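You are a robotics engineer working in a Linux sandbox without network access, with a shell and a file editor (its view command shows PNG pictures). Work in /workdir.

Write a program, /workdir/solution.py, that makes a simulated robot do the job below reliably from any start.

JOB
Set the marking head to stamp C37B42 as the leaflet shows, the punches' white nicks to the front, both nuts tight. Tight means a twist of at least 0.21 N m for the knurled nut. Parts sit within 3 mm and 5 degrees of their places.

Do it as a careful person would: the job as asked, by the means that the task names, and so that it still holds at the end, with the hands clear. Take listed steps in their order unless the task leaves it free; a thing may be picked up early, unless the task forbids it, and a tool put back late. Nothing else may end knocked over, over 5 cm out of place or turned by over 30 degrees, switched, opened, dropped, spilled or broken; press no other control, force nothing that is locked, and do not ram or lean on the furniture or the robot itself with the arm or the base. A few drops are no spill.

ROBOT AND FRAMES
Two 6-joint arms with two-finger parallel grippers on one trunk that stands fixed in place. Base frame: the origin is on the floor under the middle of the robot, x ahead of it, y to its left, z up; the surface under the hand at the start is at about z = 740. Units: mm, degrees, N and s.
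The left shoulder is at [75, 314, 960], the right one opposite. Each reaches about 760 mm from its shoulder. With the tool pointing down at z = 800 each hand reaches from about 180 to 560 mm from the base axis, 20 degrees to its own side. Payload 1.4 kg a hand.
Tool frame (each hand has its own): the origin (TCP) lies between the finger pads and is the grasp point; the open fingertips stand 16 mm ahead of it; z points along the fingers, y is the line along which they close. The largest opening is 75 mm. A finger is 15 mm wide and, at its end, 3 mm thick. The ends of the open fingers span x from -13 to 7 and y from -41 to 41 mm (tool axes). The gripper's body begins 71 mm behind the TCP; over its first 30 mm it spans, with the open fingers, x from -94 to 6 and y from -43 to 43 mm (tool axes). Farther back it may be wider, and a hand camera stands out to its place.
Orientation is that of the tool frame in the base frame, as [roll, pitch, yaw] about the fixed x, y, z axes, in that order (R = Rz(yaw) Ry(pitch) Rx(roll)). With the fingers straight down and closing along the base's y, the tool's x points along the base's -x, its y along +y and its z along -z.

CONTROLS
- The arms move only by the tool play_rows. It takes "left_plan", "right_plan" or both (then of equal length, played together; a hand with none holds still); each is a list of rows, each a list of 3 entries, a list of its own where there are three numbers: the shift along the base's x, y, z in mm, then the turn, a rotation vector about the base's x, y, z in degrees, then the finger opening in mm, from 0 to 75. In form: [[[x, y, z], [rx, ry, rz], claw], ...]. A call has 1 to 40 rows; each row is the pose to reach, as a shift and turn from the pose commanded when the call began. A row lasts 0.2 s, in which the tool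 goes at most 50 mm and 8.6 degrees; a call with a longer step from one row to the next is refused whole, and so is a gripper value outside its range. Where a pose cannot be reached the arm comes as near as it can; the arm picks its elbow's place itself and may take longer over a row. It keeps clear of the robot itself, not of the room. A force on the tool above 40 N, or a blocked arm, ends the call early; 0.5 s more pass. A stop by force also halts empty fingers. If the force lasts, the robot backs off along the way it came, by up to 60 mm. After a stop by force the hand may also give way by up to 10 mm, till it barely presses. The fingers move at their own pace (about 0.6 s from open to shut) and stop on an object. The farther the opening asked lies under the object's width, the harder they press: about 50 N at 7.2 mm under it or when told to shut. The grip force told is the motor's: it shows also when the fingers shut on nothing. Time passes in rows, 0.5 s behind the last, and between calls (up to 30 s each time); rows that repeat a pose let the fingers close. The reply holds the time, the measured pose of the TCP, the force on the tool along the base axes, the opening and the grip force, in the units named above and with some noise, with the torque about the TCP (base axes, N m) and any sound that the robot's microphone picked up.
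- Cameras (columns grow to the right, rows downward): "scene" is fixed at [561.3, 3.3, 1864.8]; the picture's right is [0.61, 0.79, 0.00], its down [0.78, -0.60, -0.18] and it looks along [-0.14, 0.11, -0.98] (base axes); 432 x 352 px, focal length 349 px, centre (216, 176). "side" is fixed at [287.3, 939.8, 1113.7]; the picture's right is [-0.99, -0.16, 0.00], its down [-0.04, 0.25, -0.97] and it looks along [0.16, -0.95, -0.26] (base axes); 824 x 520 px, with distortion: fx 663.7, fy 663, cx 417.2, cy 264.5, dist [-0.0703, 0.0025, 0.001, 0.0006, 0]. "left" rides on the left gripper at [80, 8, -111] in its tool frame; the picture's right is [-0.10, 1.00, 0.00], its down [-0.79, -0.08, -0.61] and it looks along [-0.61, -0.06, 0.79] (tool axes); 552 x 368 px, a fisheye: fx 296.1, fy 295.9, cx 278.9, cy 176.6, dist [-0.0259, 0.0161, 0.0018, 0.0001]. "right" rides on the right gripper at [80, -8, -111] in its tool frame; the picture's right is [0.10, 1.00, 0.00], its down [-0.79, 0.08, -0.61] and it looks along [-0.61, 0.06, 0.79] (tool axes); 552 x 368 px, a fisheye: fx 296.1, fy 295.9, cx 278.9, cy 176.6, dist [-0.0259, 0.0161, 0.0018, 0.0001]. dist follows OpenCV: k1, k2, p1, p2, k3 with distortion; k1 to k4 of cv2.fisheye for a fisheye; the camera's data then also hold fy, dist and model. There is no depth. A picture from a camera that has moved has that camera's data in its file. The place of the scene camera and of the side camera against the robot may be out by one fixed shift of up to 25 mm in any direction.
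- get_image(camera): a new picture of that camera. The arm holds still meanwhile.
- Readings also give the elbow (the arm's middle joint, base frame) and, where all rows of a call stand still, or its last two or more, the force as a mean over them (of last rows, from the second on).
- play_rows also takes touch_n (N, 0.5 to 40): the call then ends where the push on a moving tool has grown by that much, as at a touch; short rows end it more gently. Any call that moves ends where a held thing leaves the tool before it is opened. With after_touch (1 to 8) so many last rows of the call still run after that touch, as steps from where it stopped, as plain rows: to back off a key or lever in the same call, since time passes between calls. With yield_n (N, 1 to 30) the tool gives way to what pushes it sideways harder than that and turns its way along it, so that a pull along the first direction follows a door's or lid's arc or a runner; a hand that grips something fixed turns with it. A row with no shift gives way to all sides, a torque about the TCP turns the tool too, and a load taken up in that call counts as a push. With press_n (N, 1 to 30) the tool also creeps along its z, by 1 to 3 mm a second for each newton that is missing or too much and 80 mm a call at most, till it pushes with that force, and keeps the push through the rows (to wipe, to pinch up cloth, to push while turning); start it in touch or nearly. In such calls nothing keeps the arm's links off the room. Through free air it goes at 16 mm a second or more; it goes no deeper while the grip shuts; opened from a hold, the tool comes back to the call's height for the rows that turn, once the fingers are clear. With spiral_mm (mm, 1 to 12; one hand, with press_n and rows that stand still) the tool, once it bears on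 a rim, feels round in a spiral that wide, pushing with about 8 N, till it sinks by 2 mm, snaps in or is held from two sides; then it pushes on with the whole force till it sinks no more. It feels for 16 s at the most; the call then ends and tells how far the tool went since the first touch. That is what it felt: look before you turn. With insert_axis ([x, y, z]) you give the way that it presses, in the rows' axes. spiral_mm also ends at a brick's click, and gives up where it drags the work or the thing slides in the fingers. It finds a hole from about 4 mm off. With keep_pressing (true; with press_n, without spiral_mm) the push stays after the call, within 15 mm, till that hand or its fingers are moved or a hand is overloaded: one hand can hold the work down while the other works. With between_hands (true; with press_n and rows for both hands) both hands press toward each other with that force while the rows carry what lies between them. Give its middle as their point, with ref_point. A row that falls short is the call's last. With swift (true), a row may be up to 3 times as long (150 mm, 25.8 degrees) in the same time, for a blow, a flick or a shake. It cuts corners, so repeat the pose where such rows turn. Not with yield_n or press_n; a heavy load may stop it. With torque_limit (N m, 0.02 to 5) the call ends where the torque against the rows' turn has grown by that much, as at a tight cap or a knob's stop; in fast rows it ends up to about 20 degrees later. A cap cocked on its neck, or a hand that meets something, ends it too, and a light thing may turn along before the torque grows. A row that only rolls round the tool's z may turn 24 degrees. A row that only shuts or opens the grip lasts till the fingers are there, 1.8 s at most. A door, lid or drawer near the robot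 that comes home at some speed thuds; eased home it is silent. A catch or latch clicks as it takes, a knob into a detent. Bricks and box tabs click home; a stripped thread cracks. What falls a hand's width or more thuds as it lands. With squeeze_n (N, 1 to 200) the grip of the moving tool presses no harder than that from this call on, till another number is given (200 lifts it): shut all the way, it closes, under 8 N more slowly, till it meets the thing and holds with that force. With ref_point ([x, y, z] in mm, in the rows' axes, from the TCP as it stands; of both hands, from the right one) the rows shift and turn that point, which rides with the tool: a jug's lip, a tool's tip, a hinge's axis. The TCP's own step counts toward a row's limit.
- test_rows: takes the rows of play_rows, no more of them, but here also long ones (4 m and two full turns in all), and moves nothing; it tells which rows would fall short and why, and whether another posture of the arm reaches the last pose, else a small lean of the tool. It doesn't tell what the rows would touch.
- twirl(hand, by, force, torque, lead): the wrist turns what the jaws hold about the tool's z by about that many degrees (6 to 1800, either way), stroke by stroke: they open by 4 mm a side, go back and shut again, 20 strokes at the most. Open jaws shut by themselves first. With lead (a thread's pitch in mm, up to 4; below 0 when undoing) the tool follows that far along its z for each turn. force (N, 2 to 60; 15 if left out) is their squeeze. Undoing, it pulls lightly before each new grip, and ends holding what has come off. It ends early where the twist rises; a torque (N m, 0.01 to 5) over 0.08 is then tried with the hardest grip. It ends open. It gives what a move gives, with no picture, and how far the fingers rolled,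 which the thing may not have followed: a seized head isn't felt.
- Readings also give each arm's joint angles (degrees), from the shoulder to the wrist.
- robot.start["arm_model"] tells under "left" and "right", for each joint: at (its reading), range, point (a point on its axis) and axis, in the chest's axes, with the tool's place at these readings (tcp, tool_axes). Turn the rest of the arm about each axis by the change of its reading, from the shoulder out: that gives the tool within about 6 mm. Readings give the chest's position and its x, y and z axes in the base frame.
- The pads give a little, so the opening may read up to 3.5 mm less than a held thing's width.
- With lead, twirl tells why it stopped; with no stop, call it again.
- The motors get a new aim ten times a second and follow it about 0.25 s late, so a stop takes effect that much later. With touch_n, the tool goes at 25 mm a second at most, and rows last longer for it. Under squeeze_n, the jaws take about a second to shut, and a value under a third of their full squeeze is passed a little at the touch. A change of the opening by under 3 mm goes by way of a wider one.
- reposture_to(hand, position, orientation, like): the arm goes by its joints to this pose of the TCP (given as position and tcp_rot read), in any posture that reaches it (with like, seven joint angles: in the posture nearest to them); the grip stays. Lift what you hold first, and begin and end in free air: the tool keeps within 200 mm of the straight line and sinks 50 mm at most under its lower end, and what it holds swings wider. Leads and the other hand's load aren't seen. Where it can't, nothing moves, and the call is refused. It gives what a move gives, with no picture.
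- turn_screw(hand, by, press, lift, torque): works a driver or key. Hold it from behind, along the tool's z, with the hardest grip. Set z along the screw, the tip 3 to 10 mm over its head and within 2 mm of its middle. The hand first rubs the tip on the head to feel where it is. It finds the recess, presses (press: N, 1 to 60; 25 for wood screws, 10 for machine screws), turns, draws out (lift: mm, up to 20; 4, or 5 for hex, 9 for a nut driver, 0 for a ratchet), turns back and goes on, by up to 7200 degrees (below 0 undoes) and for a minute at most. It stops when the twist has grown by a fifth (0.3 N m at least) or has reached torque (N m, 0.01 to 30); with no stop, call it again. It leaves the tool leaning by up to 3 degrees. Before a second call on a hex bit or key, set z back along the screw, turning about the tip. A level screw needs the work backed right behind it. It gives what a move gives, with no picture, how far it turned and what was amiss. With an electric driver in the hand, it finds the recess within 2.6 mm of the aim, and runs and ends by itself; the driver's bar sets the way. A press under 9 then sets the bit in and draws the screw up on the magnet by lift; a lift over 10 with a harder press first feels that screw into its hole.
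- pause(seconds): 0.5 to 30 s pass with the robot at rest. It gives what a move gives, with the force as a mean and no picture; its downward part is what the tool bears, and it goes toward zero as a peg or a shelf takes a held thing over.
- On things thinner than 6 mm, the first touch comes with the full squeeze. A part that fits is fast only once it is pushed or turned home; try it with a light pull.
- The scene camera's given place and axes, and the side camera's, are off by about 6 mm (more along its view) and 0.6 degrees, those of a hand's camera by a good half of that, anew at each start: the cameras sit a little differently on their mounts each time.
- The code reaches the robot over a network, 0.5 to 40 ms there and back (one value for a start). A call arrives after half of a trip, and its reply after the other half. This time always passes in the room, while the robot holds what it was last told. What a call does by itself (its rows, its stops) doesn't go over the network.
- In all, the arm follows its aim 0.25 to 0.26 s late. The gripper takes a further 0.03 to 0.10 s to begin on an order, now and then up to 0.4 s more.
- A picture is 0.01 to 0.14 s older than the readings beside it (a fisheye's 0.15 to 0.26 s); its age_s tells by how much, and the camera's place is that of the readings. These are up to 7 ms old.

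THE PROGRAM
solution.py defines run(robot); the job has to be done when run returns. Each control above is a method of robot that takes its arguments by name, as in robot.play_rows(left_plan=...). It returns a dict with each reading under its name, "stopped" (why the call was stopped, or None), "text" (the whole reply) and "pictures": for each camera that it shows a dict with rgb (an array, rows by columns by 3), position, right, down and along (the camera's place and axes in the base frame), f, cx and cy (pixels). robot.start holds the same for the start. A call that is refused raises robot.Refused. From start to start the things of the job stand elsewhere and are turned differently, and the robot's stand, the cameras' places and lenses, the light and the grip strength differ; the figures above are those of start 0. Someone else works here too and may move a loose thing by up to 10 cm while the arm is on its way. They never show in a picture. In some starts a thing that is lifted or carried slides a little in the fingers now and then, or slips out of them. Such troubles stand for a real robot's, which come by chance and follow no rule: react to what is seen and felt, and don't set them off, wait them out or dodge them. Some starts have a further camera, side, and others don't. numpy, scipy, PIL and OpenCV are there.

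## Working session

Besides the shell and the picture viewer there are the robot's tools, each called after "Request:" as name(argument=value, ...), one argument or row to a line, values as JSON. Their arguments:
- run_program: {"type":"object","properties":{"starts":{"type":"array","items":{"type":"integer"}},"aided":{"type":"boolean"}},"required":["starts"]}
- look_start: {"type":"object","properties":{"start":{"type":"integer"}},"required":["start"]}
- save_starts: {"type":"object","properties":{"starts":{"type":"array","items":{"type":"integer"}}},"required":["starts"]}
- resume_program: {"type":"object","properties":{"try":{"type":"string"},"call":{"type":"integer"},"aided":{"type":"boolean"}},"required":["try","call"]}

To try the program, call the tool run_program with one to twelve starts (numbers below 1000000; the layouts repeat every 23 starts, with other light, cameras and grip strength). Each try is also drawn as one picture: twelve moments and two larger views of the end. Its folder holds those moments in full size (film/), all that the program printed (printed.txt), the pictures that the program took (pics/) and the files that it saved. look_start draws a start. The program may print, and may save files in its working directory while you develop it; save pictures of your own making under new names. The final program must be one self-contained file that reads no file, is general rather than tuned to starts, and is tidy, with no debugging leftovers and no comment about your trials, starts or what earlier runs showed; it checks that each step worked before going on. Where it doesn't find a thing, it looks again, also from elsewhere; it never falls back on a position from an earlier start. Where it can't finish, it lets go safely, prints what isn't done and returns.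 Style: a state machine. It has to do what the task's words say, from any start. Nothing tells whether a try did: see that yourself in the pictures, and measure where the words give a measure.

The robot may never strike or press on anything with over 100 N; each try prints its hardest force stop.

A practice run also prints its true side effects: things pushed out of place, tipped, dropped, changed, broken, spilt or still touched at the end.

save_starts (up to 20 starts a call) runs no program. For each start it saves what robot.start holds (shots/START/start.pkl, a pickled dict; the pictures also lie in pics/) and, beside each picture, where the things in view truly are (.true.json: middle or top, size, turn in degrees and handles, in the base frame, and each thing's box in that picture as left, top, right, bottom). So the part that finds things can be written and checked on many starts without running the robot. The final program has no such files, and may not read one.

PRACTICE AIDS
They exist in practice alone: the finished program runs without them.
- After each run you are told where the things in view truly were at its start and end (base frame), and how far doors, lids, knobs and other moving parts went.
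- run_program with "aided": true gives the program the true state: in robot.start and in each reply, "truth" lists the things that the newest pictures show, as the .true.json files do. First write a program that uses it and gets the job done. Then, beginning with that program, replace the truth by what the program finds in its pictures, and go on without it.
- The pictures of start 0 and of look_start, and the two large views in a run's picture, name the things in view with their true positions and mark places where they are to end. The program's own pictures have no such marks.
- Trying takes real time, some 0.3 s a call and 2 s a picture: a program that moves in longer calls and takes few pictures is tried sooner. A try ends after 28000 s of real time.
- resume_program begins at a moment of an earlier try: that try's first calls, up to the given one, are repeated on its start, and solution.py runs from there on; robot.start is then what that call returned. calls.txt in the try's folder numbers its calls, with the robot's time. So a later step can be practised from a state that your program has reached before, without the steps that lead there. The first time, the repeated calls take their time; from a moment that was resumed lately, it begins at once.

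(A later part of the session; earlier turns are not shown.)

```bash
        worth = np.where(tilt < self.how.rights_itself, 12 - 0.15 * tilt - 0.015 * off - [[0], [0.8]], -0.15 * np.abs(tilt - 88))
        tools = shift(0, 0, TABLE + 2 - places[0, 2, 3]) @ poses @ inverse(arm.grip)
        worth += self.merits(tools, self.width + 16, 40, self.solids())[self.arms.index(arm)]
        worth += np.minimum(clearance(shift(0, 0, 20) @ tools, apply(arm.grip, corners_of(part.kind)), self.solids()) - 12, 0)
        if not np.isfinite(worth).any():
            raise Trouble(f'the {part.name} cannot be set down')
        pose = poses[np.unravel_index(worth.argmax(), worth.shape)]
        say('aside', place_of(pose), 'tilt', lean_of(pose), 'yaw', yaw_of(pose), 'tool lean', lean_of(pose @ inverse(arm.grip) @ TOOL_DOWN), worth.max())  # DEV
        self.reach(arm, shift(0, 0, 25) @ pose @ inverse(arm.grip))
        arm.press(shift(0, 0, np.full(5, -4.0)) @ pose @ inverse(arm.grip), 0.8, arm.weight_at)
        part.pose, part.fallen = pose, lean_of(pose) > 3 or lean_of(arm.grip @ TOOL_DOWN) > 57 or bool(self.setbacks)
        self.stops += 1
        self.let_go(self.width + 16)
        return self.find

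''')
s=between_(s,"        self.sight_head(arm, view)\n        s = FITS","    def feel(",'''        self.sight_head(arm, view)
        s = FITS[-1][4:6]  # DEV
        pose, solids = arm.part(), self.solids()

        def merit(fit):
            if self.part.kind != 'punch':
                return fit.share
            return (fit.share + sign_scores(view, fit.pose @ LABEL, (), self.part.name[-1])[0]) / 2

        near = view.fit(model, pose, GRIPPED, solids, (4, 3, 2))
        fit = view.fit(model, pose, FIRM, solids, (4, 3, 2))
        if merit(near) < 0.75 or near.share > fit.share + 0.25:
            slides = lattice(span(12, 1.5), [0], span(12, 1.5), [0], span(15, 5), [0]).reshape(-1, 3)
            slid = view.search(model, pose, (slides @ arm.tool()[:3, :3].T).reshape(-1, 6), GRIPPED, solids, tries=8,
                               judge=lambda fit: merit(fit) - 0.008 * norm(between(pose, fit.pose)))
            say('SLID?', merit(fit), merit(near), merit(slid), between(pose, slid.pose))  # DEV
            if merit(slid) > max(merit(fit) + 0.1 + 0.008 * norm(between(pose, slid.pose)), 0.7):
                fit = slid
        say('look', s, 'part', fit.share, fit.count, six_of(inverse(arm.part()) @ fit.pose), 'rel', six_of(self.astray())); _note(view, model, fit, solids)  # DEV
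        if fit.good(0.5, 15):
            arm.grip = inverse(arm.tool()) @ fit.pose

    def can_fit(self):
        """Whether the seat can be reached with the part as it now lies in the fingers."""
        merits = self.fitting_merits(self.goal[None], inverse(self.arm.grip))
        unchanged = norm(between(inverse(self.grasp), self.arm.grip)) < 6
        return unchanged or np.isfinite(merits[self.arms.index(self.arm)]).any()

    def bring(self):
        if self.can_fit():
            self.reach(self.arm, self.over(0, 0, self.how.entry + 25))
            self.look_in_hand()
        return self.insert if self.can_fit() else self.put_aside

    def insert(self):
        """Bears lightly on the entry, in ever wider circles, till the part goes in."""
        arm, how = self.arm, self.how
        for radius in (2, 3, 3, 4, 5, 6):
            arm.settle(self.over(0, 0, how.entry + 8))
            self.look_in_hand()
            if self.feel(0, 1.3) or self.feel(radius, 1.8):
                if self.part.kind != 'nut':
                    arm.glide(self.over(*place_of(self.astray())[:2], how.release), 2.5, 1.2)
                    if self.height() < how.release + 5:
                        return self.release
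                elif self.start_thread():
                    return self.release
            else:
                self.look_in_hand()
                self.rest_on_entry()
        self.goal = None
        raise Trouble(f'the {self.part.name} does not go in')

''')
s=s.replace("""        return self.how.entry - self.height() > (0.6 if self.part.kind == 'nut' else 3)
""","""        depth = self.how.entry - self.height()
        return 0.1 < depth < 4 if self.part.kind == 'nut' else depth > 3
""")
s=s.replace("return self.height() < z + 3","return self.height() < z + 2.5 and abs(z - THREAD_LENGTH) < 2.5")
s=between_(s,"    def release(self):","    # ---- running a nut down",'''    def release(self):
        self.part.seat = self.seat
        self.thread_left = THREAD_LENGTH if self.part.kind == 'nut' else 0
        self.move_head(self.head.pose)
        self.let_go(self.width + (4 if self.part.kind == 'punch' else 10))
        return self.check

    def stands(self, arm):
        """The fitted part's pose in its seat's frame, as a new picture shows; None if it is not there."""
        part, view = self.part, arm.picture()
        if not self.sight_head(arm, view):
            return None
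        seat, solids = self.head.pose @ self.seat, self.solids(part)
        if part.kind == 'punch':
            say('stands', part.name, sign_scores(view, seat @ LABEL, solids, part.name[-1]))  # DEV
            return np.eye(4) if sign_scores(view, seat @ LABEL, solids, part.name[-1]) > 0.6 else None
        nudges = lattice([0], [0], np.arange(0, self.how.entry + 2, 1.0), [0], [0], [0])
        fit = view.search(MODELS[part.kind], seat, nudges, SEATED, solids)
        pose = inverse(seat) @ fit.pose
        say('stands', part.name, fit.share, fit.count, pose[2, 3], norm(pose[:2, 3]))  # DEV
        return pose if fit.good(0.55, 25) and norm(pose[:2, 3]) < 3 else None

    def check(self):
        """Sees whether the part sits as it should, if need be from other sides."""
        part, others = self.part, self.viewpoints(self.part)
        pose = self.stands(self.arm)
        for arm, tool in itertools.islice(others, 3):
            if pose is not None and pose[2, 3] < self.thread_left + 2.2:
                break
            self.reach(arm, tool, WIDE_OPEN)
            pose = self.stands(arm)
        if pose is not None and pose[2, 3] < self.thread_left + 2.2:
            return self.screw if self.thread_left else self.tick_off
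        if pose is not None and part.kind == 'nut' and pose[2, 3] < THREAD_LENGTH + 1:
            self.thread_left = pose[2, 3]
        else:
            part.pose = self.head.pose @ self.seat @ (np.eye(4) if pose is None else pose)
            part.seat, part.fallen = None, True
        raise Trouble(f'the {part.name} is not in its place')

    def tick_off(self):
        self.steps.pop(0)
        self.part.home = True
        self.part, self.stops, self.setbacks = None, 0, []
        return self.find

''')
s=s.replace("self.how.grasps, self.how.opening, 35,","self.how.grasps, self.width + self.how.play, 35,")
s=s.replace("arm, opening = self.arm, self.how.opening","arm, opening = self.arm, self.width + self.how.play")
s=between_(s,"            height = self.stands(arm)\n            if height is None:\n                raise Trouble('the nut is not seen","def run(robot)",'''            pose = self.stands(arm)
            if pose is not None:
                self.thread_left += 0.4 * np.clip(pose[2, 3] - 0.7 - self.thread_left, -1, 0.4)
            height = self.thread_left
            arm.settle(at(first, height), 2.0, 2.5)
            arm.set_fingers(0)
            if not self.holding():
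                raise Trouble('the fingers missed the nut')
            yaw, twist = first, 0.0
            loose_till = first - (height - 0.9) / THREAD_PITCH * 360
            while yaw > last and twist < TIGHTENING:
                onward = max(min(loose_till, yaw - 2 - (TIGHTENING - twist) / TWIST_PER_DEGREE), last)
                arm.play(swing(yaw, onward, height))
                self.thread_left = max(self.thread_left - (yaw - onward) / 360 * THREAD_PITCH, 0.1)
                yaw, twist = onward, arm.twist()
                if twist > .1: say('twist', yaw, twist, TAP.last[arm.hand + '_wrist_torque'][2], arm.gap, self.thread_left)  # DEV
            if twist >= TIGHTENING:
                self.thread_left = 0
                self.let_go(opening)
                return self.check
            arm.set_fingers(opening)
            arm.play(swing(yaw, first, height + 1), 1.0)
        raise Trouble('the nut does not come tight')

    # ---- setbacks and the end

    def recover(self):
        """Backs the hand out, and takes the step up where it now stands."""
        arm, part = self.arm, self.part
        if arm.held and not self.holding():
            if arm.gap > 5:
                self.width, self.goal = arm.gap + 1, None
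            else:
                if norm((place_of(arm.part()) - place_of(part.pose))[:2]) > 20:
                    self.lift_off(part)
                    part.pose = lying(part.kind, *place_of(arm.part())[:2], yaw_of(arm.part()))
                part.fallen = True
                arm.hold(None)
        for each in self.arms:
            self.back_out(each)
        if not self.all('punch') or any(punch.name == 'punch' for punch in self.all('punch')):
            return self.read_punches if self.scene_shift.any() else self.survey
        if arm.held:
            return self.put_aside if self.goal is None else self.bring
        return self.check if part and part.seat is not None else self.find

    def finish(self):
        for arm in self.arms:
            self.park(arm)
        print(f'The head is set to {CODE}, and both nuts are tight.')

    def give_up(self):
        """Puts down what is held, takes the hands away and tells what is left to do."""
        actions = [self.put_aside] if self.arm.held else []
        actions += [lambda arm=arm, act=act: act(arm) for arm in self.arms for act in (self.back_out, self.park)]
        for action in actions:
            try:
                action()
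            except (Trouble, self.robot.Refused) as trouble:
                print(f'Setback: {trouble}.')
        print('Not done: ' + (', '.join(name for name, _ in self.steps) or 'parking the hands') + '.')


''')
open('src/f_job.py','w').write(s)
sub('d','''    def hold(self, thing, grip=None, weight=0.0, middle=0.0):''','''    def hold(self, thing, grip=None, weight=0.0, middle=None):''')
sub('d','''grip, place_of(grip @ shift(0, 0, middle))''','''grip, middle''')
sub('b','''blur=2.5, tries=4):''','''blur=2.5, tries=4, judge=None):''')
sub('b','''key=lambda fit: fit.share * (fit.count / (most + 1)) ** 0.3)''','''key=judge or (lambda fit: fit.share * (fit.count / (most + 1)) ** 0.3))''')
sub('c','''def corners_of(kind):
    around = [unit(lattice(span(1, 1), span(1, 1), [0])) + z * EZ for z in (-1, 1)]
    return np.vstack([apply(solid.pose, solid.half * (np.vstack(around) if solid.rounded else lattice(*[(-1, 1)] * 3)))
                      for solid in solids_of(kind, np.eye(4))])
''','''@functools.cache
def corners_of(kind):
    box = lattice((-1, 1), (-1, 1), (-1, 1))
    drum = np.vstack(apply(turn(2, np.arange(0, 360, 45)), lattice([1], [0], (-1, 1))))
    return np.vstack([apply(solid.pose, solid.half * (drum if solid.rounded else box))
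                      for solid in solids_of(kind, np.eye(4))[:1 if kind == 'head' else None]])
''')
sub('c','''    return apply(pose, corners_of(kind)).mean(-2)''','''    return apply(pose, corners_of(kind)[:16]).mean(-2)''')
sub('a','import itertools','import functools\nimport itertools')
E
sh mk.sh
cat > plan_test.py <<'E'
"offline kinematic walk through the planner: no robot, perfect knowledge"
from re_ import *
import sys,time
G=lib.__dict__
LOG=[]
def say(*a):
    if a[0] in('plan','aside'): LOG.append(a)
G['say']=say;G['FITS']=[[0]*7]
class FArm(Arm):
    def play(s,path,tremor=0,torque=0,opening=None):
        s.aim=s.q=np.asarray(path)[-1]
        if opening is not None: s.opening=s.gap=opening if opening else J.width-1
    def take_command(s): pass
class FJob(Job):
    def keep_eye_on(s,u): pass
    def look_in_hand(s): pass
    def confirm(s,t):
        next(s.viewpoints(t)); 
        if t.fallen: t.pose=settle(t)
        t.seen=True;t.fallen=False;return True
    def insert(s): s.arm.glide(s.over(0,0,s.how.release)); return s.release
    def check(s):
        if s.part.kind=='nut': a,g,f,l=s.best_stroke(); LOG.append(('screw',a.hand,f-l))
        return s.tick_off
def settle(t):
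    p=t.pose;tilt=lean_of(p)
    if t.kind=='sleeve' and tilt>90: p=p@shift(0,0,16)@turn(0,180);tilt=180-tilt
    lim={'punch':(20,160),'sleeve':(53,127),'nut':(78,110),'plate':(80,100)}[t.kind]
    to=0 if tilt<lim[0] else 90 if tilt<lim[1] else 180
    ax=unit(np.cross(EZ,p[:3,2]));m=middle_of(t.kind,p)
    return squared(t.kind,shift(m[0],m[1],740)@rested(t.kind,pose_of(np.r_[0,0,0,ax*(to-tilt)])@p))
def make(i):
    global J
    r=R0(start(i));r.Refused=KeyError;J=j=FJob(r);j.arms=[FArm(r,h) for h in SIDE];j.arm=j.arms[0]
    for a in j.arms: a.mount=shift(80,8*SIDE[a.hand],-111)
    T=truth(i);N={t['name']:t for t in T};b=(np.array(N['letter b punch']['centre'])+N['figure three punch']['centre'])[:2]/2
    j.head=Thing('head',true_head(f'start{i}'));blk=Thing('block',lying('block',*b,N['letter b punch']['yaw']))
    L=pickle.load(open('scene.pkl','rb'))[i]['leaflet'];pl=Thing('plate',lying('plate',*N['stripper plate']['centre'][:2],N['stripper plate']['yaw']))
    j.things=[j.head,blk,Thing('leaflet',lying('leaflet',*L)),pl,Thing('rest',pl.pose@shift(0,0,-14),on=pl)]
    for sg,p in zip('78BCH12345',BLOCK_PLACES): t=Thing('punch',blk.pose@p,on=blk);t.name='punch '+sg;j.things.append(t)
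    for t in T:
        for k in('sleeve','nut'):
            if k in t['name']: j.things.append(Thing(k,lying(k,*t['centre'][:2])))
    j.scene_shift=np.ones(3);LOG.clear();return j
def text():
    o=''
    for a in LOG:
        if a[0]=='plan': o+=f" {a[1][-1] if 'punch' in a[1] else a[1][:2]}:{a[2][0]}{'' if a[3]=='direct' else '~'}{a[5]:.0f}"+('!' if a[3]=='direct' and min(a[8],a[9])<.4 else '')
        elif a[0]=='aside': o+=f">({a[1][0]:.0f},{a[1][1]:.0f},t{a[3]:.0f})"
        else: o+=f"[{a[1][0]}{a[2]:.0f}]"
    return o
def go(j):
    G['print']=lambda s: LOG.append(('screw',' ',0)) or (ERR.append(s) if 'is set' not in s and s not in ERR else 0)
    ERR.clear();j.work(j.find);return text().replace('[ 0]','')+' '+' '.join(ERR)[:150]
ERR=[]
if __name__=='__main__':
    for i in range(int(sys.argv[1]),int(sys.argv[2])): t0=time.time();print(i,go(make(i)),round(time.time()-t0))
E
python scene_test.py 0 23 | cut -c1-130 | awk '{print $1,$(NF-7),$(NF-6),$(NF-5),$(NF-4),$(NF-3),$(NF-2),$(NF-1),$NF}' | sed 's/^\([0-9]*\) .* s\[/\1 s[/' | tr '\n' ';'; (python plan_test.py 0 12 > /tmp/p1 2>&1 & python plan_test.py 12 23 > /tmp/p2 2>&1; wait); echo; tail -n 14 /tmp/p1 /tmp/p2
```

```text
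0 s[2, 1] n[3, 3, 369, 293];1 s[0, 2] n[110, 2, 0, 66];2 s[1, 3, 452] n[6, 5, 388, 453];3 s[6, 4] n[3, 4, 185, 129];4 s[1, 2] n[88, 3, 1, 99];5 s[1, 2] n[90, 166, 5, 275];6 s[3, 1] n[3, 2, 222, 185];7 s[1, 3] n[46, 3, 5, 154];8 s[0, 0] n[2, 2, 91, 208];9 s[0, 1] n[1, 159, 220, 3];10 s[1, 1] n[5, 921, 850, 858];11 s[2, 2] n[1, 1, 227, 111];12 s[1, 2] n[0, 56, 0, 391];13 s[1, 0] n[1, 5, 107, 113];14 s[0, 1] n[113, 1, 177, 215];15 s[4, 1] n[3, 6, 110, 245];16 s[1, 1] n[96, 1, 2, 74];17 s[2, 2] n[82, 181, 1, 1];18 s[2, 1] n[1, 1, 90, 139];19 s[0, 2] n[3, 117, 4, 96];20 s[5, 2, 269] n[3, 70, 6, 96];21 s[0, 5] n[1, 2, 122, 757];22 s[0] n[920, 0, 3, 174];
==> /tmp/p1 <==
0  C:l18 3:l18 7:l15 B:l15 4:l15 2:l15 sl:r36! sl:l~48>(360,-0,t0) sl:l15 pl:r30 nu:r30[l125] nu:l33[l220]  19
1  C:l36 3:l33 7:l27 B:l24 4:l24 2:l21 sl:r18 sl:r39 pl:r18 nu:r18[r150] nu:r33![l150]  14
2  C:l18 3:l18 7:l15 B:l15 4:l15 2:l15 sl:l24 sl:l15 pl:r30 nu:r30[l125] nu:l33[l220]  16
3  C:l36 3:l33 7:l27 B:l24 4:l21 2:l18 sl:r~51>(360,-30,t0) sl:r18 sl:l18 pl:r30 nu:r18[r150] nu:l33[l150]  21
4  C:l36 3:l33 7:l27 B:l24 4:l21 2:l18 sl:l~51>(360,-0,t0) sl:r18 sl:l27 pl:r24 nu:r18[r150] nu:r33![l150]  20
5  C:r48 3:l54 7:l51 B:l45 4:l39 2:l36 sl:r36 sl:l30 pl:r30 nu:r15[r220] nu:r24[r125]  12
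6  C:l48 3:l42 7:l39 B:l33 4:l30 2:l27 sl:r15 sl:r~27>(360,0,t0) sl:l21 pl:r39 nu:r15[r220] nu:r33[l130]  19
7  C:l27 3:l24 7:l21 B:l18 4:l18 2:l15 sl:r21 sl:l39 pl:r24 nu:r24[r130] nu:r~9>(360,0,t0) nu:l15[l220]  22
8  C:l36 3:l33 7:l27 B:l24 4:l21 2:l18 sl:r18 sl:l27 pl:r30 nu:r24[r150] nu:r33![l150]  14
9  C:l27 3:l24 7:l21 B:l18 4:l15 2:l15 sl:r~48>(360,20,t0) sl:r21 sl:r39! pl:r24 nu:r24[r130] nu:l15[l220]  18
10  C:r42 3:l54 7:l51 B:r45 4:l39 2:l36 sl:r15 sl:r24 pl:r18 nu:r15[r220] nu:r24[r125]  13
11  C:l36 3:l33 7:l27 B:l24 4:l21 2:l18 sl:r39 sl:l18 pl:r24 nu:r18[r150] nu:r33![l150]  14

==> /tmp/p2 <==
12  C:l36 3:l33 7:l27 B:l24 4:l21 2:l18 sl:r18 sl:l33 pl:r24 nu:r18[r150] nu:r33![l150]  15
13  C:r39 3:l42 7:l39 B:l33 4:l30 2:l27 sl:r15 sl:l36 pl:r27 nu:r27[r220] nu:r33[l130]  14
14  C:l36 3:l33 7:l27 B:l24 4:l21 2:l18 sl:r18 sl:l18 pl:r18 nu:r18[r150] nu:r33![l150]  15
15  C:l36 3:l33 7:l27 B:l24 4:l21 2:l18 sl:r18 sl:l18 pl:r21 nu:r24[r150] nu:r33![l150]  15
16  C:l36 3:l33 7:l27 B:l24 4:l21 2:l18 sl:l39 sl:l18 pl:r18 nu:r18[r150] nu:r33![l150]  16
17  C:l36 3:l33 7:l27 B:l24 4:l21 2:l18 sl:r18 sl:r39! pl:r21 nu:r18[r150] nu:r33![l150]  15
18  C:l18 3:l21 7:l30 B:l15 4:l15 2:l30 sl:r27 sl:l15 pl:r36 nu:r30[l125] nu:l33[l220]  15
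19  C:l45 3:l42 7:l39 B:l36 4:l33 2:l30 sl:r24 sl:r~51>(360,0,t0) sl:l24 pl:r42 nu:r30[r115] nu:r~9>(360,0,t0) nu:l30[l115]  22
20  C:l36 3:l33 7:l27 B:l24 4:l21 2:l18 sl:r18 sl:l18 pl:r15 nu:r18[r150] nu:r33![l150]  15
21  C:l36 3:l33 7:l27 B:l24 4:l21 2:l18 sl:r18 sl:l~51>(360,-0,t0) sl:l18 pl:r33 nu:r18[r150] nu:r33![l150]  18
22  C:r36 3:r51 7:r45 B:r39 4:r48 2:l45 sl:r18 sl:r36 pl:r45 nu:r21[r140] nu:r33[r100]  10awk: cmd. line:1: (FILENAME=- FNR=24) fatal: attempt to access field -6
```

```bash
cd /workdir && ls && wc -l src/*.py && cat mk.sh && cat src/a_geom.py src/b_vision.py
```

```text
arm1.py
ba0.py
ba1.pkl
ba1.py
ba2.pkl
ba2.py
base.py
cal1.py
cam.py
dev1.py
devtail.py
ed.py
exp1.py
exp2.py
exp3.py
exp4.py
exp5.py
exp_common.py
fing.py
g.pkl
geo.py
kin.py
kin0.py
lib.py
mk.sh
mont.py
off.py
pics
plan_test.py
plot.py
re_.py
runs
scene.pkl
scene_test.py
shape.py
shots
show.py
solution.py
src
st.py
start0
t.py
tab.py
vw.py
zoom.py
  177 src/a_geom.py
  260 src/b_vision.py
  280 src/c_parts.py
  248 src/d_arm.py
  357 src/e_cell.py
  502 src/f_job.py
 1824 total
cd /workdir; cat src/*.py devtail.py ${1:-exp4.py} > solution.py; python -c "import solution"
"""Sets the marking head: six punches, two sleeves, the stripper plate, two nuts.

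The overhead camera gives rough places. The hand cameras then fit wire models of
the parts to their pictures, which also calibrates the soft arms. A state machine
(class Job) fetches and fits each part in the leaflet's order and checks each step.
Units are mm, degrees, N and N m; a pose is a 4 x 4 matrix.
"""
import functools
import itertools

import cv2
import numpy as np
from scipy.optimize import least_squares, linear_sum_assignment
from scipy.spatial.transform import Rotation

cv2.setNumThreads(1)

# ---------------------------------------------------------------- geometry

EX, EY, EZ = np.eye(3)


def turn(axis, degrees):
    """Pose(s) turned about the x, y or z axis (0, 1, 2)."""
    angle = np.radians(np.asarray(degrees, float))
    out = np.zeros(angle.shape + (4, 4))
    j, k = (axis + 1) % 3, (axis + 2) % 3
    out[..., axis, axis] = out[..., 3, 3] = 1
    out[..., j, j] = out[..., k, k] = np.cos(angle)
    out[..., k, j] = np.sin(angle)
    out[..., j, k] = -out[..., k, j]
    return out


def shift(*xyz):
    """Pose(s) shifted by a vector, or by its three parts."""
    vector = np.asarray(xyz[0], float) if len(xyz) == 1 else np.stack(np.broadcast_arrays(*xyz), -1)
    out = np.zeros(vector.shape[:-1] + (4, 4)) + np.eye(4)
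    out[..., :3, 3] = vector
    return out


def pose_of(six):
    """Pose(s) from a shift and a rotation vector."""
    six = np.asarray(six, float)
    out = shift(six[..., :3])
    out[..., :3, :3] = Rotation.from_rotvec(six[..., 3:], degrees=True).as_matrix()
    return out


def six_of(pose):
    spin = Rotation.from_matrix(pose[..., :3, :3]).as_rotvec(degrees=True)
    return np.concatenate([pose[..., :3, 3], spin], -1)


def inverse(pose):
    out = pose.copy()
    out[..., :3, :3] = np.swapaxes(pose[..., :3, :3], -1, -2)
    out[..., :3, 3:] = -out[..., :3, :3] @ pose[..., :3, 3:]
    return out


def place_of(pose):
    return pose[..., :3, 3]


def apply(pose, points):
    return points @ np.swapaxes(pose[..., :3, :3], -1, -2) + pose[..., None, :3, 3]


def nudged(pose, six):
    """The pose shifted, and turned about its own origin, in the parent's axes."""
    six = np.asarray(six, float)
    out = pose_of(six) @ pose
    out[..., :3, 3] = place_of(pose) + six[..., :3]
    return out


def between(start, end):
    """The nudge that leads from one pose to another."""
    six = six_of(end @ inverse(start))
    six[..., :3] = place_of(end) - place_of(start)
    return six


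def yaw_of(pose):
    return np.degrees(np.arctan2(pose[..., 1, 0], pose[..., 0, 0]))


def lean_of(pose):
    return np.degrees(np.arccos(np.clip(pose[..., 2, 2], -1, 1)))


def upright(pose):
    return shift(place_of(pose)) @ turn(2, yaw_of(pose))


def norm(vectors):
    return np.linalg.norm(vectors, axis=-1)


def unit(vectors):
    return vectors / (norm(vectors)[..., None] + 1e-12)


def lattice(*axes):
    return np.stack(np.meshgrid(*axes, indexing='ij'), -1).reshape(-1, len(axes)).astype(float)


def span(reach, step):
    count = int(round(reach / step))
    return np.arange(-count, count + 1) * float(step)


# -------------------------------------------------------------- kinematics

SIDE = {'left': 1.0, 'right': -1.0}
JOINT_LOW = np.array([-148.0, -88, 2, -88, 2, -118])
JOINT_HIGH = np.array([173.0, 118, 175, 88, 178, 118])
UPPER_ARM = 264.0
FOREARM = np.array([245.0, 0, 60])
WRIST_LINK = 74.0
SHOULDER_OFFSET = 20.0
WRIST_TO_TOOL = np.array([44.0, 0, 166.3])
TOOL_DOWN = np.diag([-1.0, 1, -1, 1])


def shoulder(hand):
    return np.array([60, 300 * SIDE[hand], 960.0])


def links(hand, q):
    """The frames behind each of the six joints, and the tool's."""
    q, side = np.asarray(q, float), SIDE[hand]
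    frames = [shift(shoulder(hand)) @ turn(2, -side * q[..., 0])]
    for step in (shift(SHOULDER_OFFSET, 0, 0) @ turn(1, q[..., 1]),
                 shift(0, 0, UPPER_ARM) @ turn(1, q[..., 2] - 90),
                 shift(FOREARM) @ turn(1, q[..., 3] - 90),
                 shift(0, 0, -WRIST_LINK) @ turn(0, side * (q[..., 4] - 90)),
                 turn(2, side * q[..., 5]),
                 TOOL_DOWN @ shift(WRIST_TO_TOOL)):
        frames.append(frames[-1] @ step)
    return frames


def forward(hand, q):
    return links(hand, q)[-1]


def joint_axes(hand, q):
    """A point on each joint's axis, and its direction."""
    frames, side = links(hand, q), SIDE[hand]
    local = (-side * EZ, EY, EY, EY, side * EX, side * EZ)
    return (np.stack([place_of(frame) for frame in frames[:6]], -2),
            np.stack([frame[..., :3, :3] @ axis for frame, axis in zip(frames, local)], -2))


def solve_joints(hand, tool):
    """Joint angles for tool pose(s), and the arm's length left over (below 0: out of reach)."""
    side, forearm = SIDE[hand], norm(FOREARM)
    wrist = place_of(tool) - tool[..., :3, :3] @ WRIST_TO_TOOL - shoulder(hand)
    heading = np.degrees(np.arctan2(wrist[..., 1], wrist[..., 0]))
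    rest = turn(2, -heading) @ tool @ TOOL_DOWN
    pitch = np.arctan2(rest[..., 0, 2], rest[..., 2, 2])
    roll = -np.arcsin(np.clip(rest[..., 1, 2], -1, 1))
    spin = np.arctan2(rest[..., 1, 0], rest[..., 1, 1])
    out = norm(wrist[..., :2]) - SHOULDER_OFFSET + WRIST_LINK * np.sin(pitch)
    up = wrist[..., 2] + WRIST_LINK * np.cos(pitch)
    length = np.hypot(out, up)
    bend = np.arccos(np.clip((length ** 2 - UPPER_ARM ** 2 - forearm ** 2) / (2 * UPPER_ARM * forearm), -1, 1))
    second = np.degrees(np.arctan2(out, up) - np.arctan2(forearm * np.sin(bend), UPPER_ARM + forearm * np.cos(bend)))
    third = np.degrees(bend + np.arctan2(FOREARM[2], FOREARM[0]))
    q = np.stack([-side * heading, second, third, np.degrees(pitch) - second - third + 180,
                  90 + side * np.degrees(roll), side * np.degrees(spin)], -1)
    return q, UPPER_ARM + forearm - length


# ------------------------------------------------------------------ vision

ANY, DARK, LIGHT, RED, BLUE, YELLOW = range(6)
TINTS = np.array([[0, 0, 0], [-1, 0, 0], [1, 0, 0], [0, 1, 0], [0, 0, -1], [0, 0.5, 0.87]], float)
GLARE = 0.58  # pixels by which a bright area spreads over a black one


class Edges:
    """Points on a model's edges, with the edge's direction, the way to its inner side and that side's tint."""

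    def __init__(self, points, along, inward, tint, weight=1.0):
        self.points = np.asarray(points, float)
        self.along, self.inward = (np.broadcast_to(v, self.points.shape) for v in (along, inward))
        self.tint, self.weight = (np.broadcast_to(v, len(self.points)) for v in (tint, weight))

    def fields(self):
        return self.points, self.along, self.inward, self.tint, self.weight

    def __len__(self):
        return len(self.points)

    def __getitem__(self, chosen):
        return Edges(*(field[chosen] for field in self.fields()))

    def moved(self, pose):
        axes = pose[:3, :3].T
        return Edges(apply(pose, self.points), self.along @ axes, self.inward @ axes, self.tint, self.weight)


def joined(parts):
    return Edges(*(np.concatenate(fields) for fields in zip(*(part.fields() for part in parts))))


def line(start, end, count, inward, tint, weight=1.0):
    start, end = np.array(start, float), np.array(end, float)
    share = (np.arange(count)[:, None] + 0.8) / (count + 0.6)
    return Edges(start + share * (end - start), unit(end - start), inward, tint, weight)


def rectangle(half_x, half_y, z, counts, tint, weight=1.0):
    sides = []
    for s in (-1, 1):
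        sides.append(line((-half_x, s * half_y, z), (half_x, s * half_y, z), counts[0], -s * EY, tint, weight))
        sides.append(line((s * half_x, -half_y, z), (s * half_x, half_y, z), counts[1], -s * EX, tint, weight))
    return joined(sides)


def circle(radius, z, count, tint, weight=1.0):
    outward = turn(2, np.arange(count) * 360 / count)[:, :3, 0]
    return Edges(radius * outward + z * EZ, np.cross(EZ, outward), -outward, tint, weight)


def box_edges(half_x, half_y, low, high, counts, tint, eye, crease=0.5):
    """A box as seen from eye: its outline with the tint inside, its creases with a smaller weight."""
    middle, half = (low + high) / 2 * EZ, np.array([half_x, half_y, (high - low) / 2])
    axes, parts = np.eye(3), []
    for i, a, b in itertools.product(range(3), (-1, 1), (-1, 1)):
        j, k = (i + 1) % 3, (i + 2) % 3
        faces = int(a * (eye - middle)[j] > half[j]) + int(b * (eye - middle)[k] > half[k])
        centre = middle + a * half[j] * axes[j] + b * half[k] * axes[k]
        if faces == 1 or (faces == 2 and crease):
            parts.append(line(centre - half[i] * axes[i], centre + half[i] * axes[i], counts[i],
                              -a * axes[j] - b * axes[k], *((tint, 1.0) if faces == 1 else (ANY, crease))))
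    return joined(parts)


def flanks(radius, low, high, count, tint, eye, weight=1.0):
    """The two straight sides of an upright cylinder as seen from eye."""
    toward = unit(eye * [1, 1, 0])
    ratio = min(radius / norm(eye[:2]), 0.99)
    sides = [ratio * toward + s * np.sqrt(1 - ratio ** 2) * np.cross(EZ, toward) for s in (-1, 1)]
    return joined([line(radius * out + low * EZ, radius * out + high * EZ, count, -out, tint, weight)
                   for out in sides])


class Solid:
    """A box, or with rounded a cylinder, standing on the xy plane of its pose."""

    def __init__(self, pose, half_x, half_y, low, high, rounded=False):
        self.pose = pose @ shift(0, 0, (low + high) / 2)
        self.back = inverse(self.pose)
        self.half = np.array([half_x, half_y, (high - low) / 2])
        self.rounded = rounded

    def distance(self, points):
        local = np.abs(points @ self.back[:3, :3].T + self.back[:3, 3])
        if self.rounded:
            beyond = np.stack([norm(local[..., :2]), local[..., 2]], -1) - self.half[1:]
        else:
            beyond = local - self.half
        return norm(np.maximum(beyond, 0)) + np.minimum(beyond.max(-1), 0)

    def hides(self, eye, points, margin=-0.3):
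        start = apply(self.back, eye[None])[0]
        way = apply(self.back, points) - start + 1e-9
        half = self.half + margin
        one, two = (-half - start) / way, (half - start) / way
        enter, leave = np.minimum(one, two).max(1), np.maximum(one, two).min(1)
        if self.rounded:
            square = (way[:, :2] ** 2).sum(1)
            nearest = -(way[:, :2] @ start[:2]) / square
            depth = np.sqrt(np.maximum(nearest ** 2 - (start[:2] @ start[:2] - half[0] ** 2) / square, 0))
            enter, leave = np.maximum(enter, nearest - depth), np.minimum(leave, nearest + depth)
        return (enter < leave) & (enter < 1) & (leave > 0)


def sample(image, pixels):
    pixels = np.asarray(pixels, np.float32)
    values = cv2.remap(image, pixels.reshape(len(pixels), -1, 2), None, cv2.INTER_LINEAR)
    return values.reshape(pixels.shape[:-1] + image.shape[2:])


class Fit:
    """A model's pose, the share of its visible edges found there, their number, and the pose's information."""

    def __init__(self, pose, share=0.0, count=0, information=None):
        self.pose, self.share, self.count, self.information = pose, share, count, information

    def good(self, share=0.6, count=20):
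        return self.share >= share and self.count >= count


class View:
    """A picture with its lens and the camera's pose."""

    def __init__(self, picture):
        self.rgb = np.asarray(picture['rgb'], np.uint8)
        self.focal = np.array([picture['f'], picture.get('fy', picture['f'])])
        self.centre = np.array([picture['cx'], picture['cy']]) - 0.5
        self.fisheye = picture.get('model') == 'fisheye'
        self.bend = np.asarray(picture.get('dist', np.zeros(5)), float)
        self.pose = shift(picture['position'])
        axes = np.transpose([picture['right'], picture['down'], picture['along']])
        self.pose[:3, :3] = Rotation.from_matrix(axes).as_matrix()
        smooth = cv2.GaussianBlur(self.rgb.astype(np.float32) / 255, (0, 0), 0.6)
        self.lab = cv2.cvtColor(smooth, cv2.COLOR_RGB2Lab)
        self.free = np.zeros(self.rgb.shape[:2], np.uint8)
        self.free[3:-3, 3:-3] = 255
        self.maps = {}

    def project(self, points):
        local = (points - place_of(self.pose)) @ self.pose[:3, :3]
        flat, k = local[..., :2], self.bend
        if self.fisheye:
            radius = np.hypot(flat[..., :1], flat[..., 1:]) + 1e-9
            angle = np.minimum(np.arctan2(radius, local[..., 2:]), 1.6)
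            square = angle * angle
            flat = flat * (angle * (1 + square * (k[0] + square * (k[1] + square * (k[2] + square * k[3])))) / radius)
        else:
            flat = flat / np.maximum(local[..., 2:], 1)
            square = np.minimum((flat * flat).sum(-1, keepdims=True), 2)
            flat = flat * (1 + square * (k[0] + square * k[1]))
        return flat * self.focal + self.centre

    def eye(self, pose):
        """The camera's place in a model's frame."""
        return place_of(inverse(pose) @ self.pose)

    def shows(self, points, solids=()):
        seen = sample(self.free, self.project(points)) > 250
        for solid in solids:
            seen &= ~solid.hides(place_of(self.pose), points)
        return seen

    def flat(self, image, pose, xs, ys):
        """The image as it lies on the xy plane of a pose; rows go with ys, columns with xs."""
        points = lattice(ys, xs, [0])[:, [1, 0, 2]]
        return sample(image, self.project(apply(pose, points)).reshape(len(ys), len(xs), 2))

    def trace(self, edges):
        """Where edge points fall in the picture, and their normals toward the inner side."""
        pixels = self.project(edges.points)
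        along = unit(self.project(edges.points + 0.1 * edges.along) - pixels)
        normals = along[:, ::-1] * [1, -1]
        inward = ((self.project(edges.points + 0.1 * edges.inward) - pixels) * normals).sum(1, keepdims=True)
        return pixels, np.where(inward < 0, -normals, normals)

    def seek(self, pixels, normals, tints, reach):
        """For each point, the offset along its normal of the likeliest edge, and that edge's contrast."""
        steps = span(reach + 1, 0.5)
        across = pixels[:, None] + steps[:, None] * normals[:, None]
        along = (normals[:, ::-1] * [1, -1])[:, None]
        profile = sum(sample(self.lab, across + k * along) for k in (-1.5, -0.5, 0.5, 1.5)) / 4
        slope = profile[:, 2:] - profile[:, :-2]
        contrast = norm(slope) * 60 / (profile[..., :1].mean(1) + 20)
        agrees = np.einsum('nsc,nc->ns', slope, TINTS[tints]) >= 0.15 * norm(slope) * (tints != ANY)[:, None]
        agrees &= sample(self.free, across[:, 1:-1]) > 250
        before, here, after = contrast[:, :-2], contrast[:, 1:-1], contrast[:, 2:]
        peak = (here >= before) & (here > after) & (here > 1.3) & agrees[:, 1:-1]
        offsets = steps[2:-2] + 0.25 * (before - after) / np.minimum(before - 2 * here + after, -1e-6)
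        best = (peak * np.sqrt(here) / (1 + (1.5 * steps[2:-2] / reach) ** 2)).argmax(1)
        rows = np.arange(len(pixels))
        outer, inner = (profile[rows, (best + 2 + k).clip(0, len(steps) - 1), 0] for k in (-4, 4))
        glare = GLARE * (inner - outer) / (inner + outer + 1)
        return (offsets[rows, best] + glare) * peak[rows, best], (here * peak)[rows, best]

    def fit(self, model, pose, spread, solids=(), reaches=(5, 3, 2), prior=None):
        """Moves a model onto the picture's edges. spread: how far it may be from prior, as a nudge."""
        prior = pose if prior is None else prior
        stiffness = np.diag(1 / np.square(np.asarray(spread, float)))
        for reach in reaches:
            edges = model(self.eye(pose))
            edges = edges[self.shows(apply(pose, edges.points), solids)]
            if len(edges) < 6:
                return Fit(pose)
            placed = edges.moved(pose)
            pixels, normals = self.trace(placed)
            offsets, contrast = self.seek(pixels, normals, edges.tint, reach)
            slide = np.einsum('nak,nk->na', self.project(placed.points[:, None] + 0.1 * np.eye(3))
                              - pixels[:, None], normals) / 0.1
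            slopes = np.hstack([slide, np.radians(np.cross(placed.points - place_of(pose), slide))])
            trust = edges.weight * np.minimum(contrast / 5, 1) / 0.6 ** 2
            step, away = np.zeros(6), between(prior, pose)
            for scale in np.geomspace(reach, 0.25 * reach, 6):
                weights = trust / (1 + ((offsets - slopes @ step) / scale) ** 2 / 2) ** 2
                information = slopes.T * weights @ slopes
                step = np.linalg.solve(information + stiffness, slopes.T * weights @ offsets - stiffness @ away)
            pose = nudged(pose, step)
        found = (contrast > 0) & (np.abs(offsets - slopes @ step) < 0.9)
        return Fit(pose, np.average(found, weights=edges.weight), len(edges), information)

    def edge_maps(self, blur):
        """For eight directions of the normal: how near each pixel is to such an edge, less the local clutter."""
        if blur not in self.maps:
            smooth = cv2.GaussianBlur(self.lab, (0, 0), 0.9)
            gain = (60 / (smooth[..., :1] + 20)) / 8
            dx, dy = (cv2.Sobel(smooth, cv2.CV_32F, *order) * gain for order in ((1, 0), (0, 1)))
            xx, yy, xy = (dx * dx).sum(2), (dy * dy).sum(2), (dx * dy).sum(2)
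            angle, size = np.arctan2(2 * xy, xx - yy) / 2, np.sqrt(xx + yy) * 100
            ridge = cv2.Canny(np.int16(size * np.cos(angle)), np.int16(size * np.sin(angle)), 80, 140, L2gradient=True)
            maps = []
            for k in range(8):
                chosen = (ridge > 0) & (self.free > 0) & (np.abs(np.sin(angle - k * np.pi / 8)) < 0.34)
                near = np.exp(-0.5 * (cv2.distanceTransform(np.uint8(~chosen), cv2.DIST_L2, 3).clip(0, 9 * blur) / blur) ** 2)
                maps.append((near - 0.6 * cv2.blur(near, (41, 41))) * (self.free > 0))
            self.maps[blur] = np.float32(maps)
        return self.maps[blur]

    def search(self, model, pose, nudges, spread, solids=(), blur=2.5, tries=4, judge=None):
        """Tries the model at each nudge of pose, fits it from the likeliest ones and gives the best fit."""
        edges = model(self.eye(pose))
        edges = edges[np.linspace(0, len(edges) - 1, min(len(edges), 160)).astype(int)]
        normals = self.trace(edges.moved(pose))[1]
        direction = np.round(np.arctan2(normals[:, 1], normals[:, 0]) * 8 / np.pi).astype(int) % 8
        maps, poses, scores = self.edge_maps(blur), nudged(pose, nudges), []
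        limit = np.array(self.free.shape[::-1]) - 1
        for first in range(0, len(poses), 500):
            pixels = (self.project(apply(poses[first:first + 500], edges.points)) + 0.5).astype(int).clip(0, limit)
            scores.append(maps[direction, pixels[..., 1], pixels[..., 0]] @ edges.weight)
        scores = np.concatenate(scores)
        marks = self.project(apply(poses, edges.points[::len(edges) // 5]))
        fits = []
        for _ in range(tries):
            best = scores.argmax()
            fits.append(self.fit(model, poses[best], spread, solids, (2 * blur + 1, 4, 3, 2)))
            scores[norm(marks - marks[best]).mean(1) < 2.5 * blur] = -np.inf
        most = max(fit.count for fit in fits)
        return max(fits, key=judge or (lambda fit: fit.share * (fit.count / (most + 1)) ** 0.3))
```

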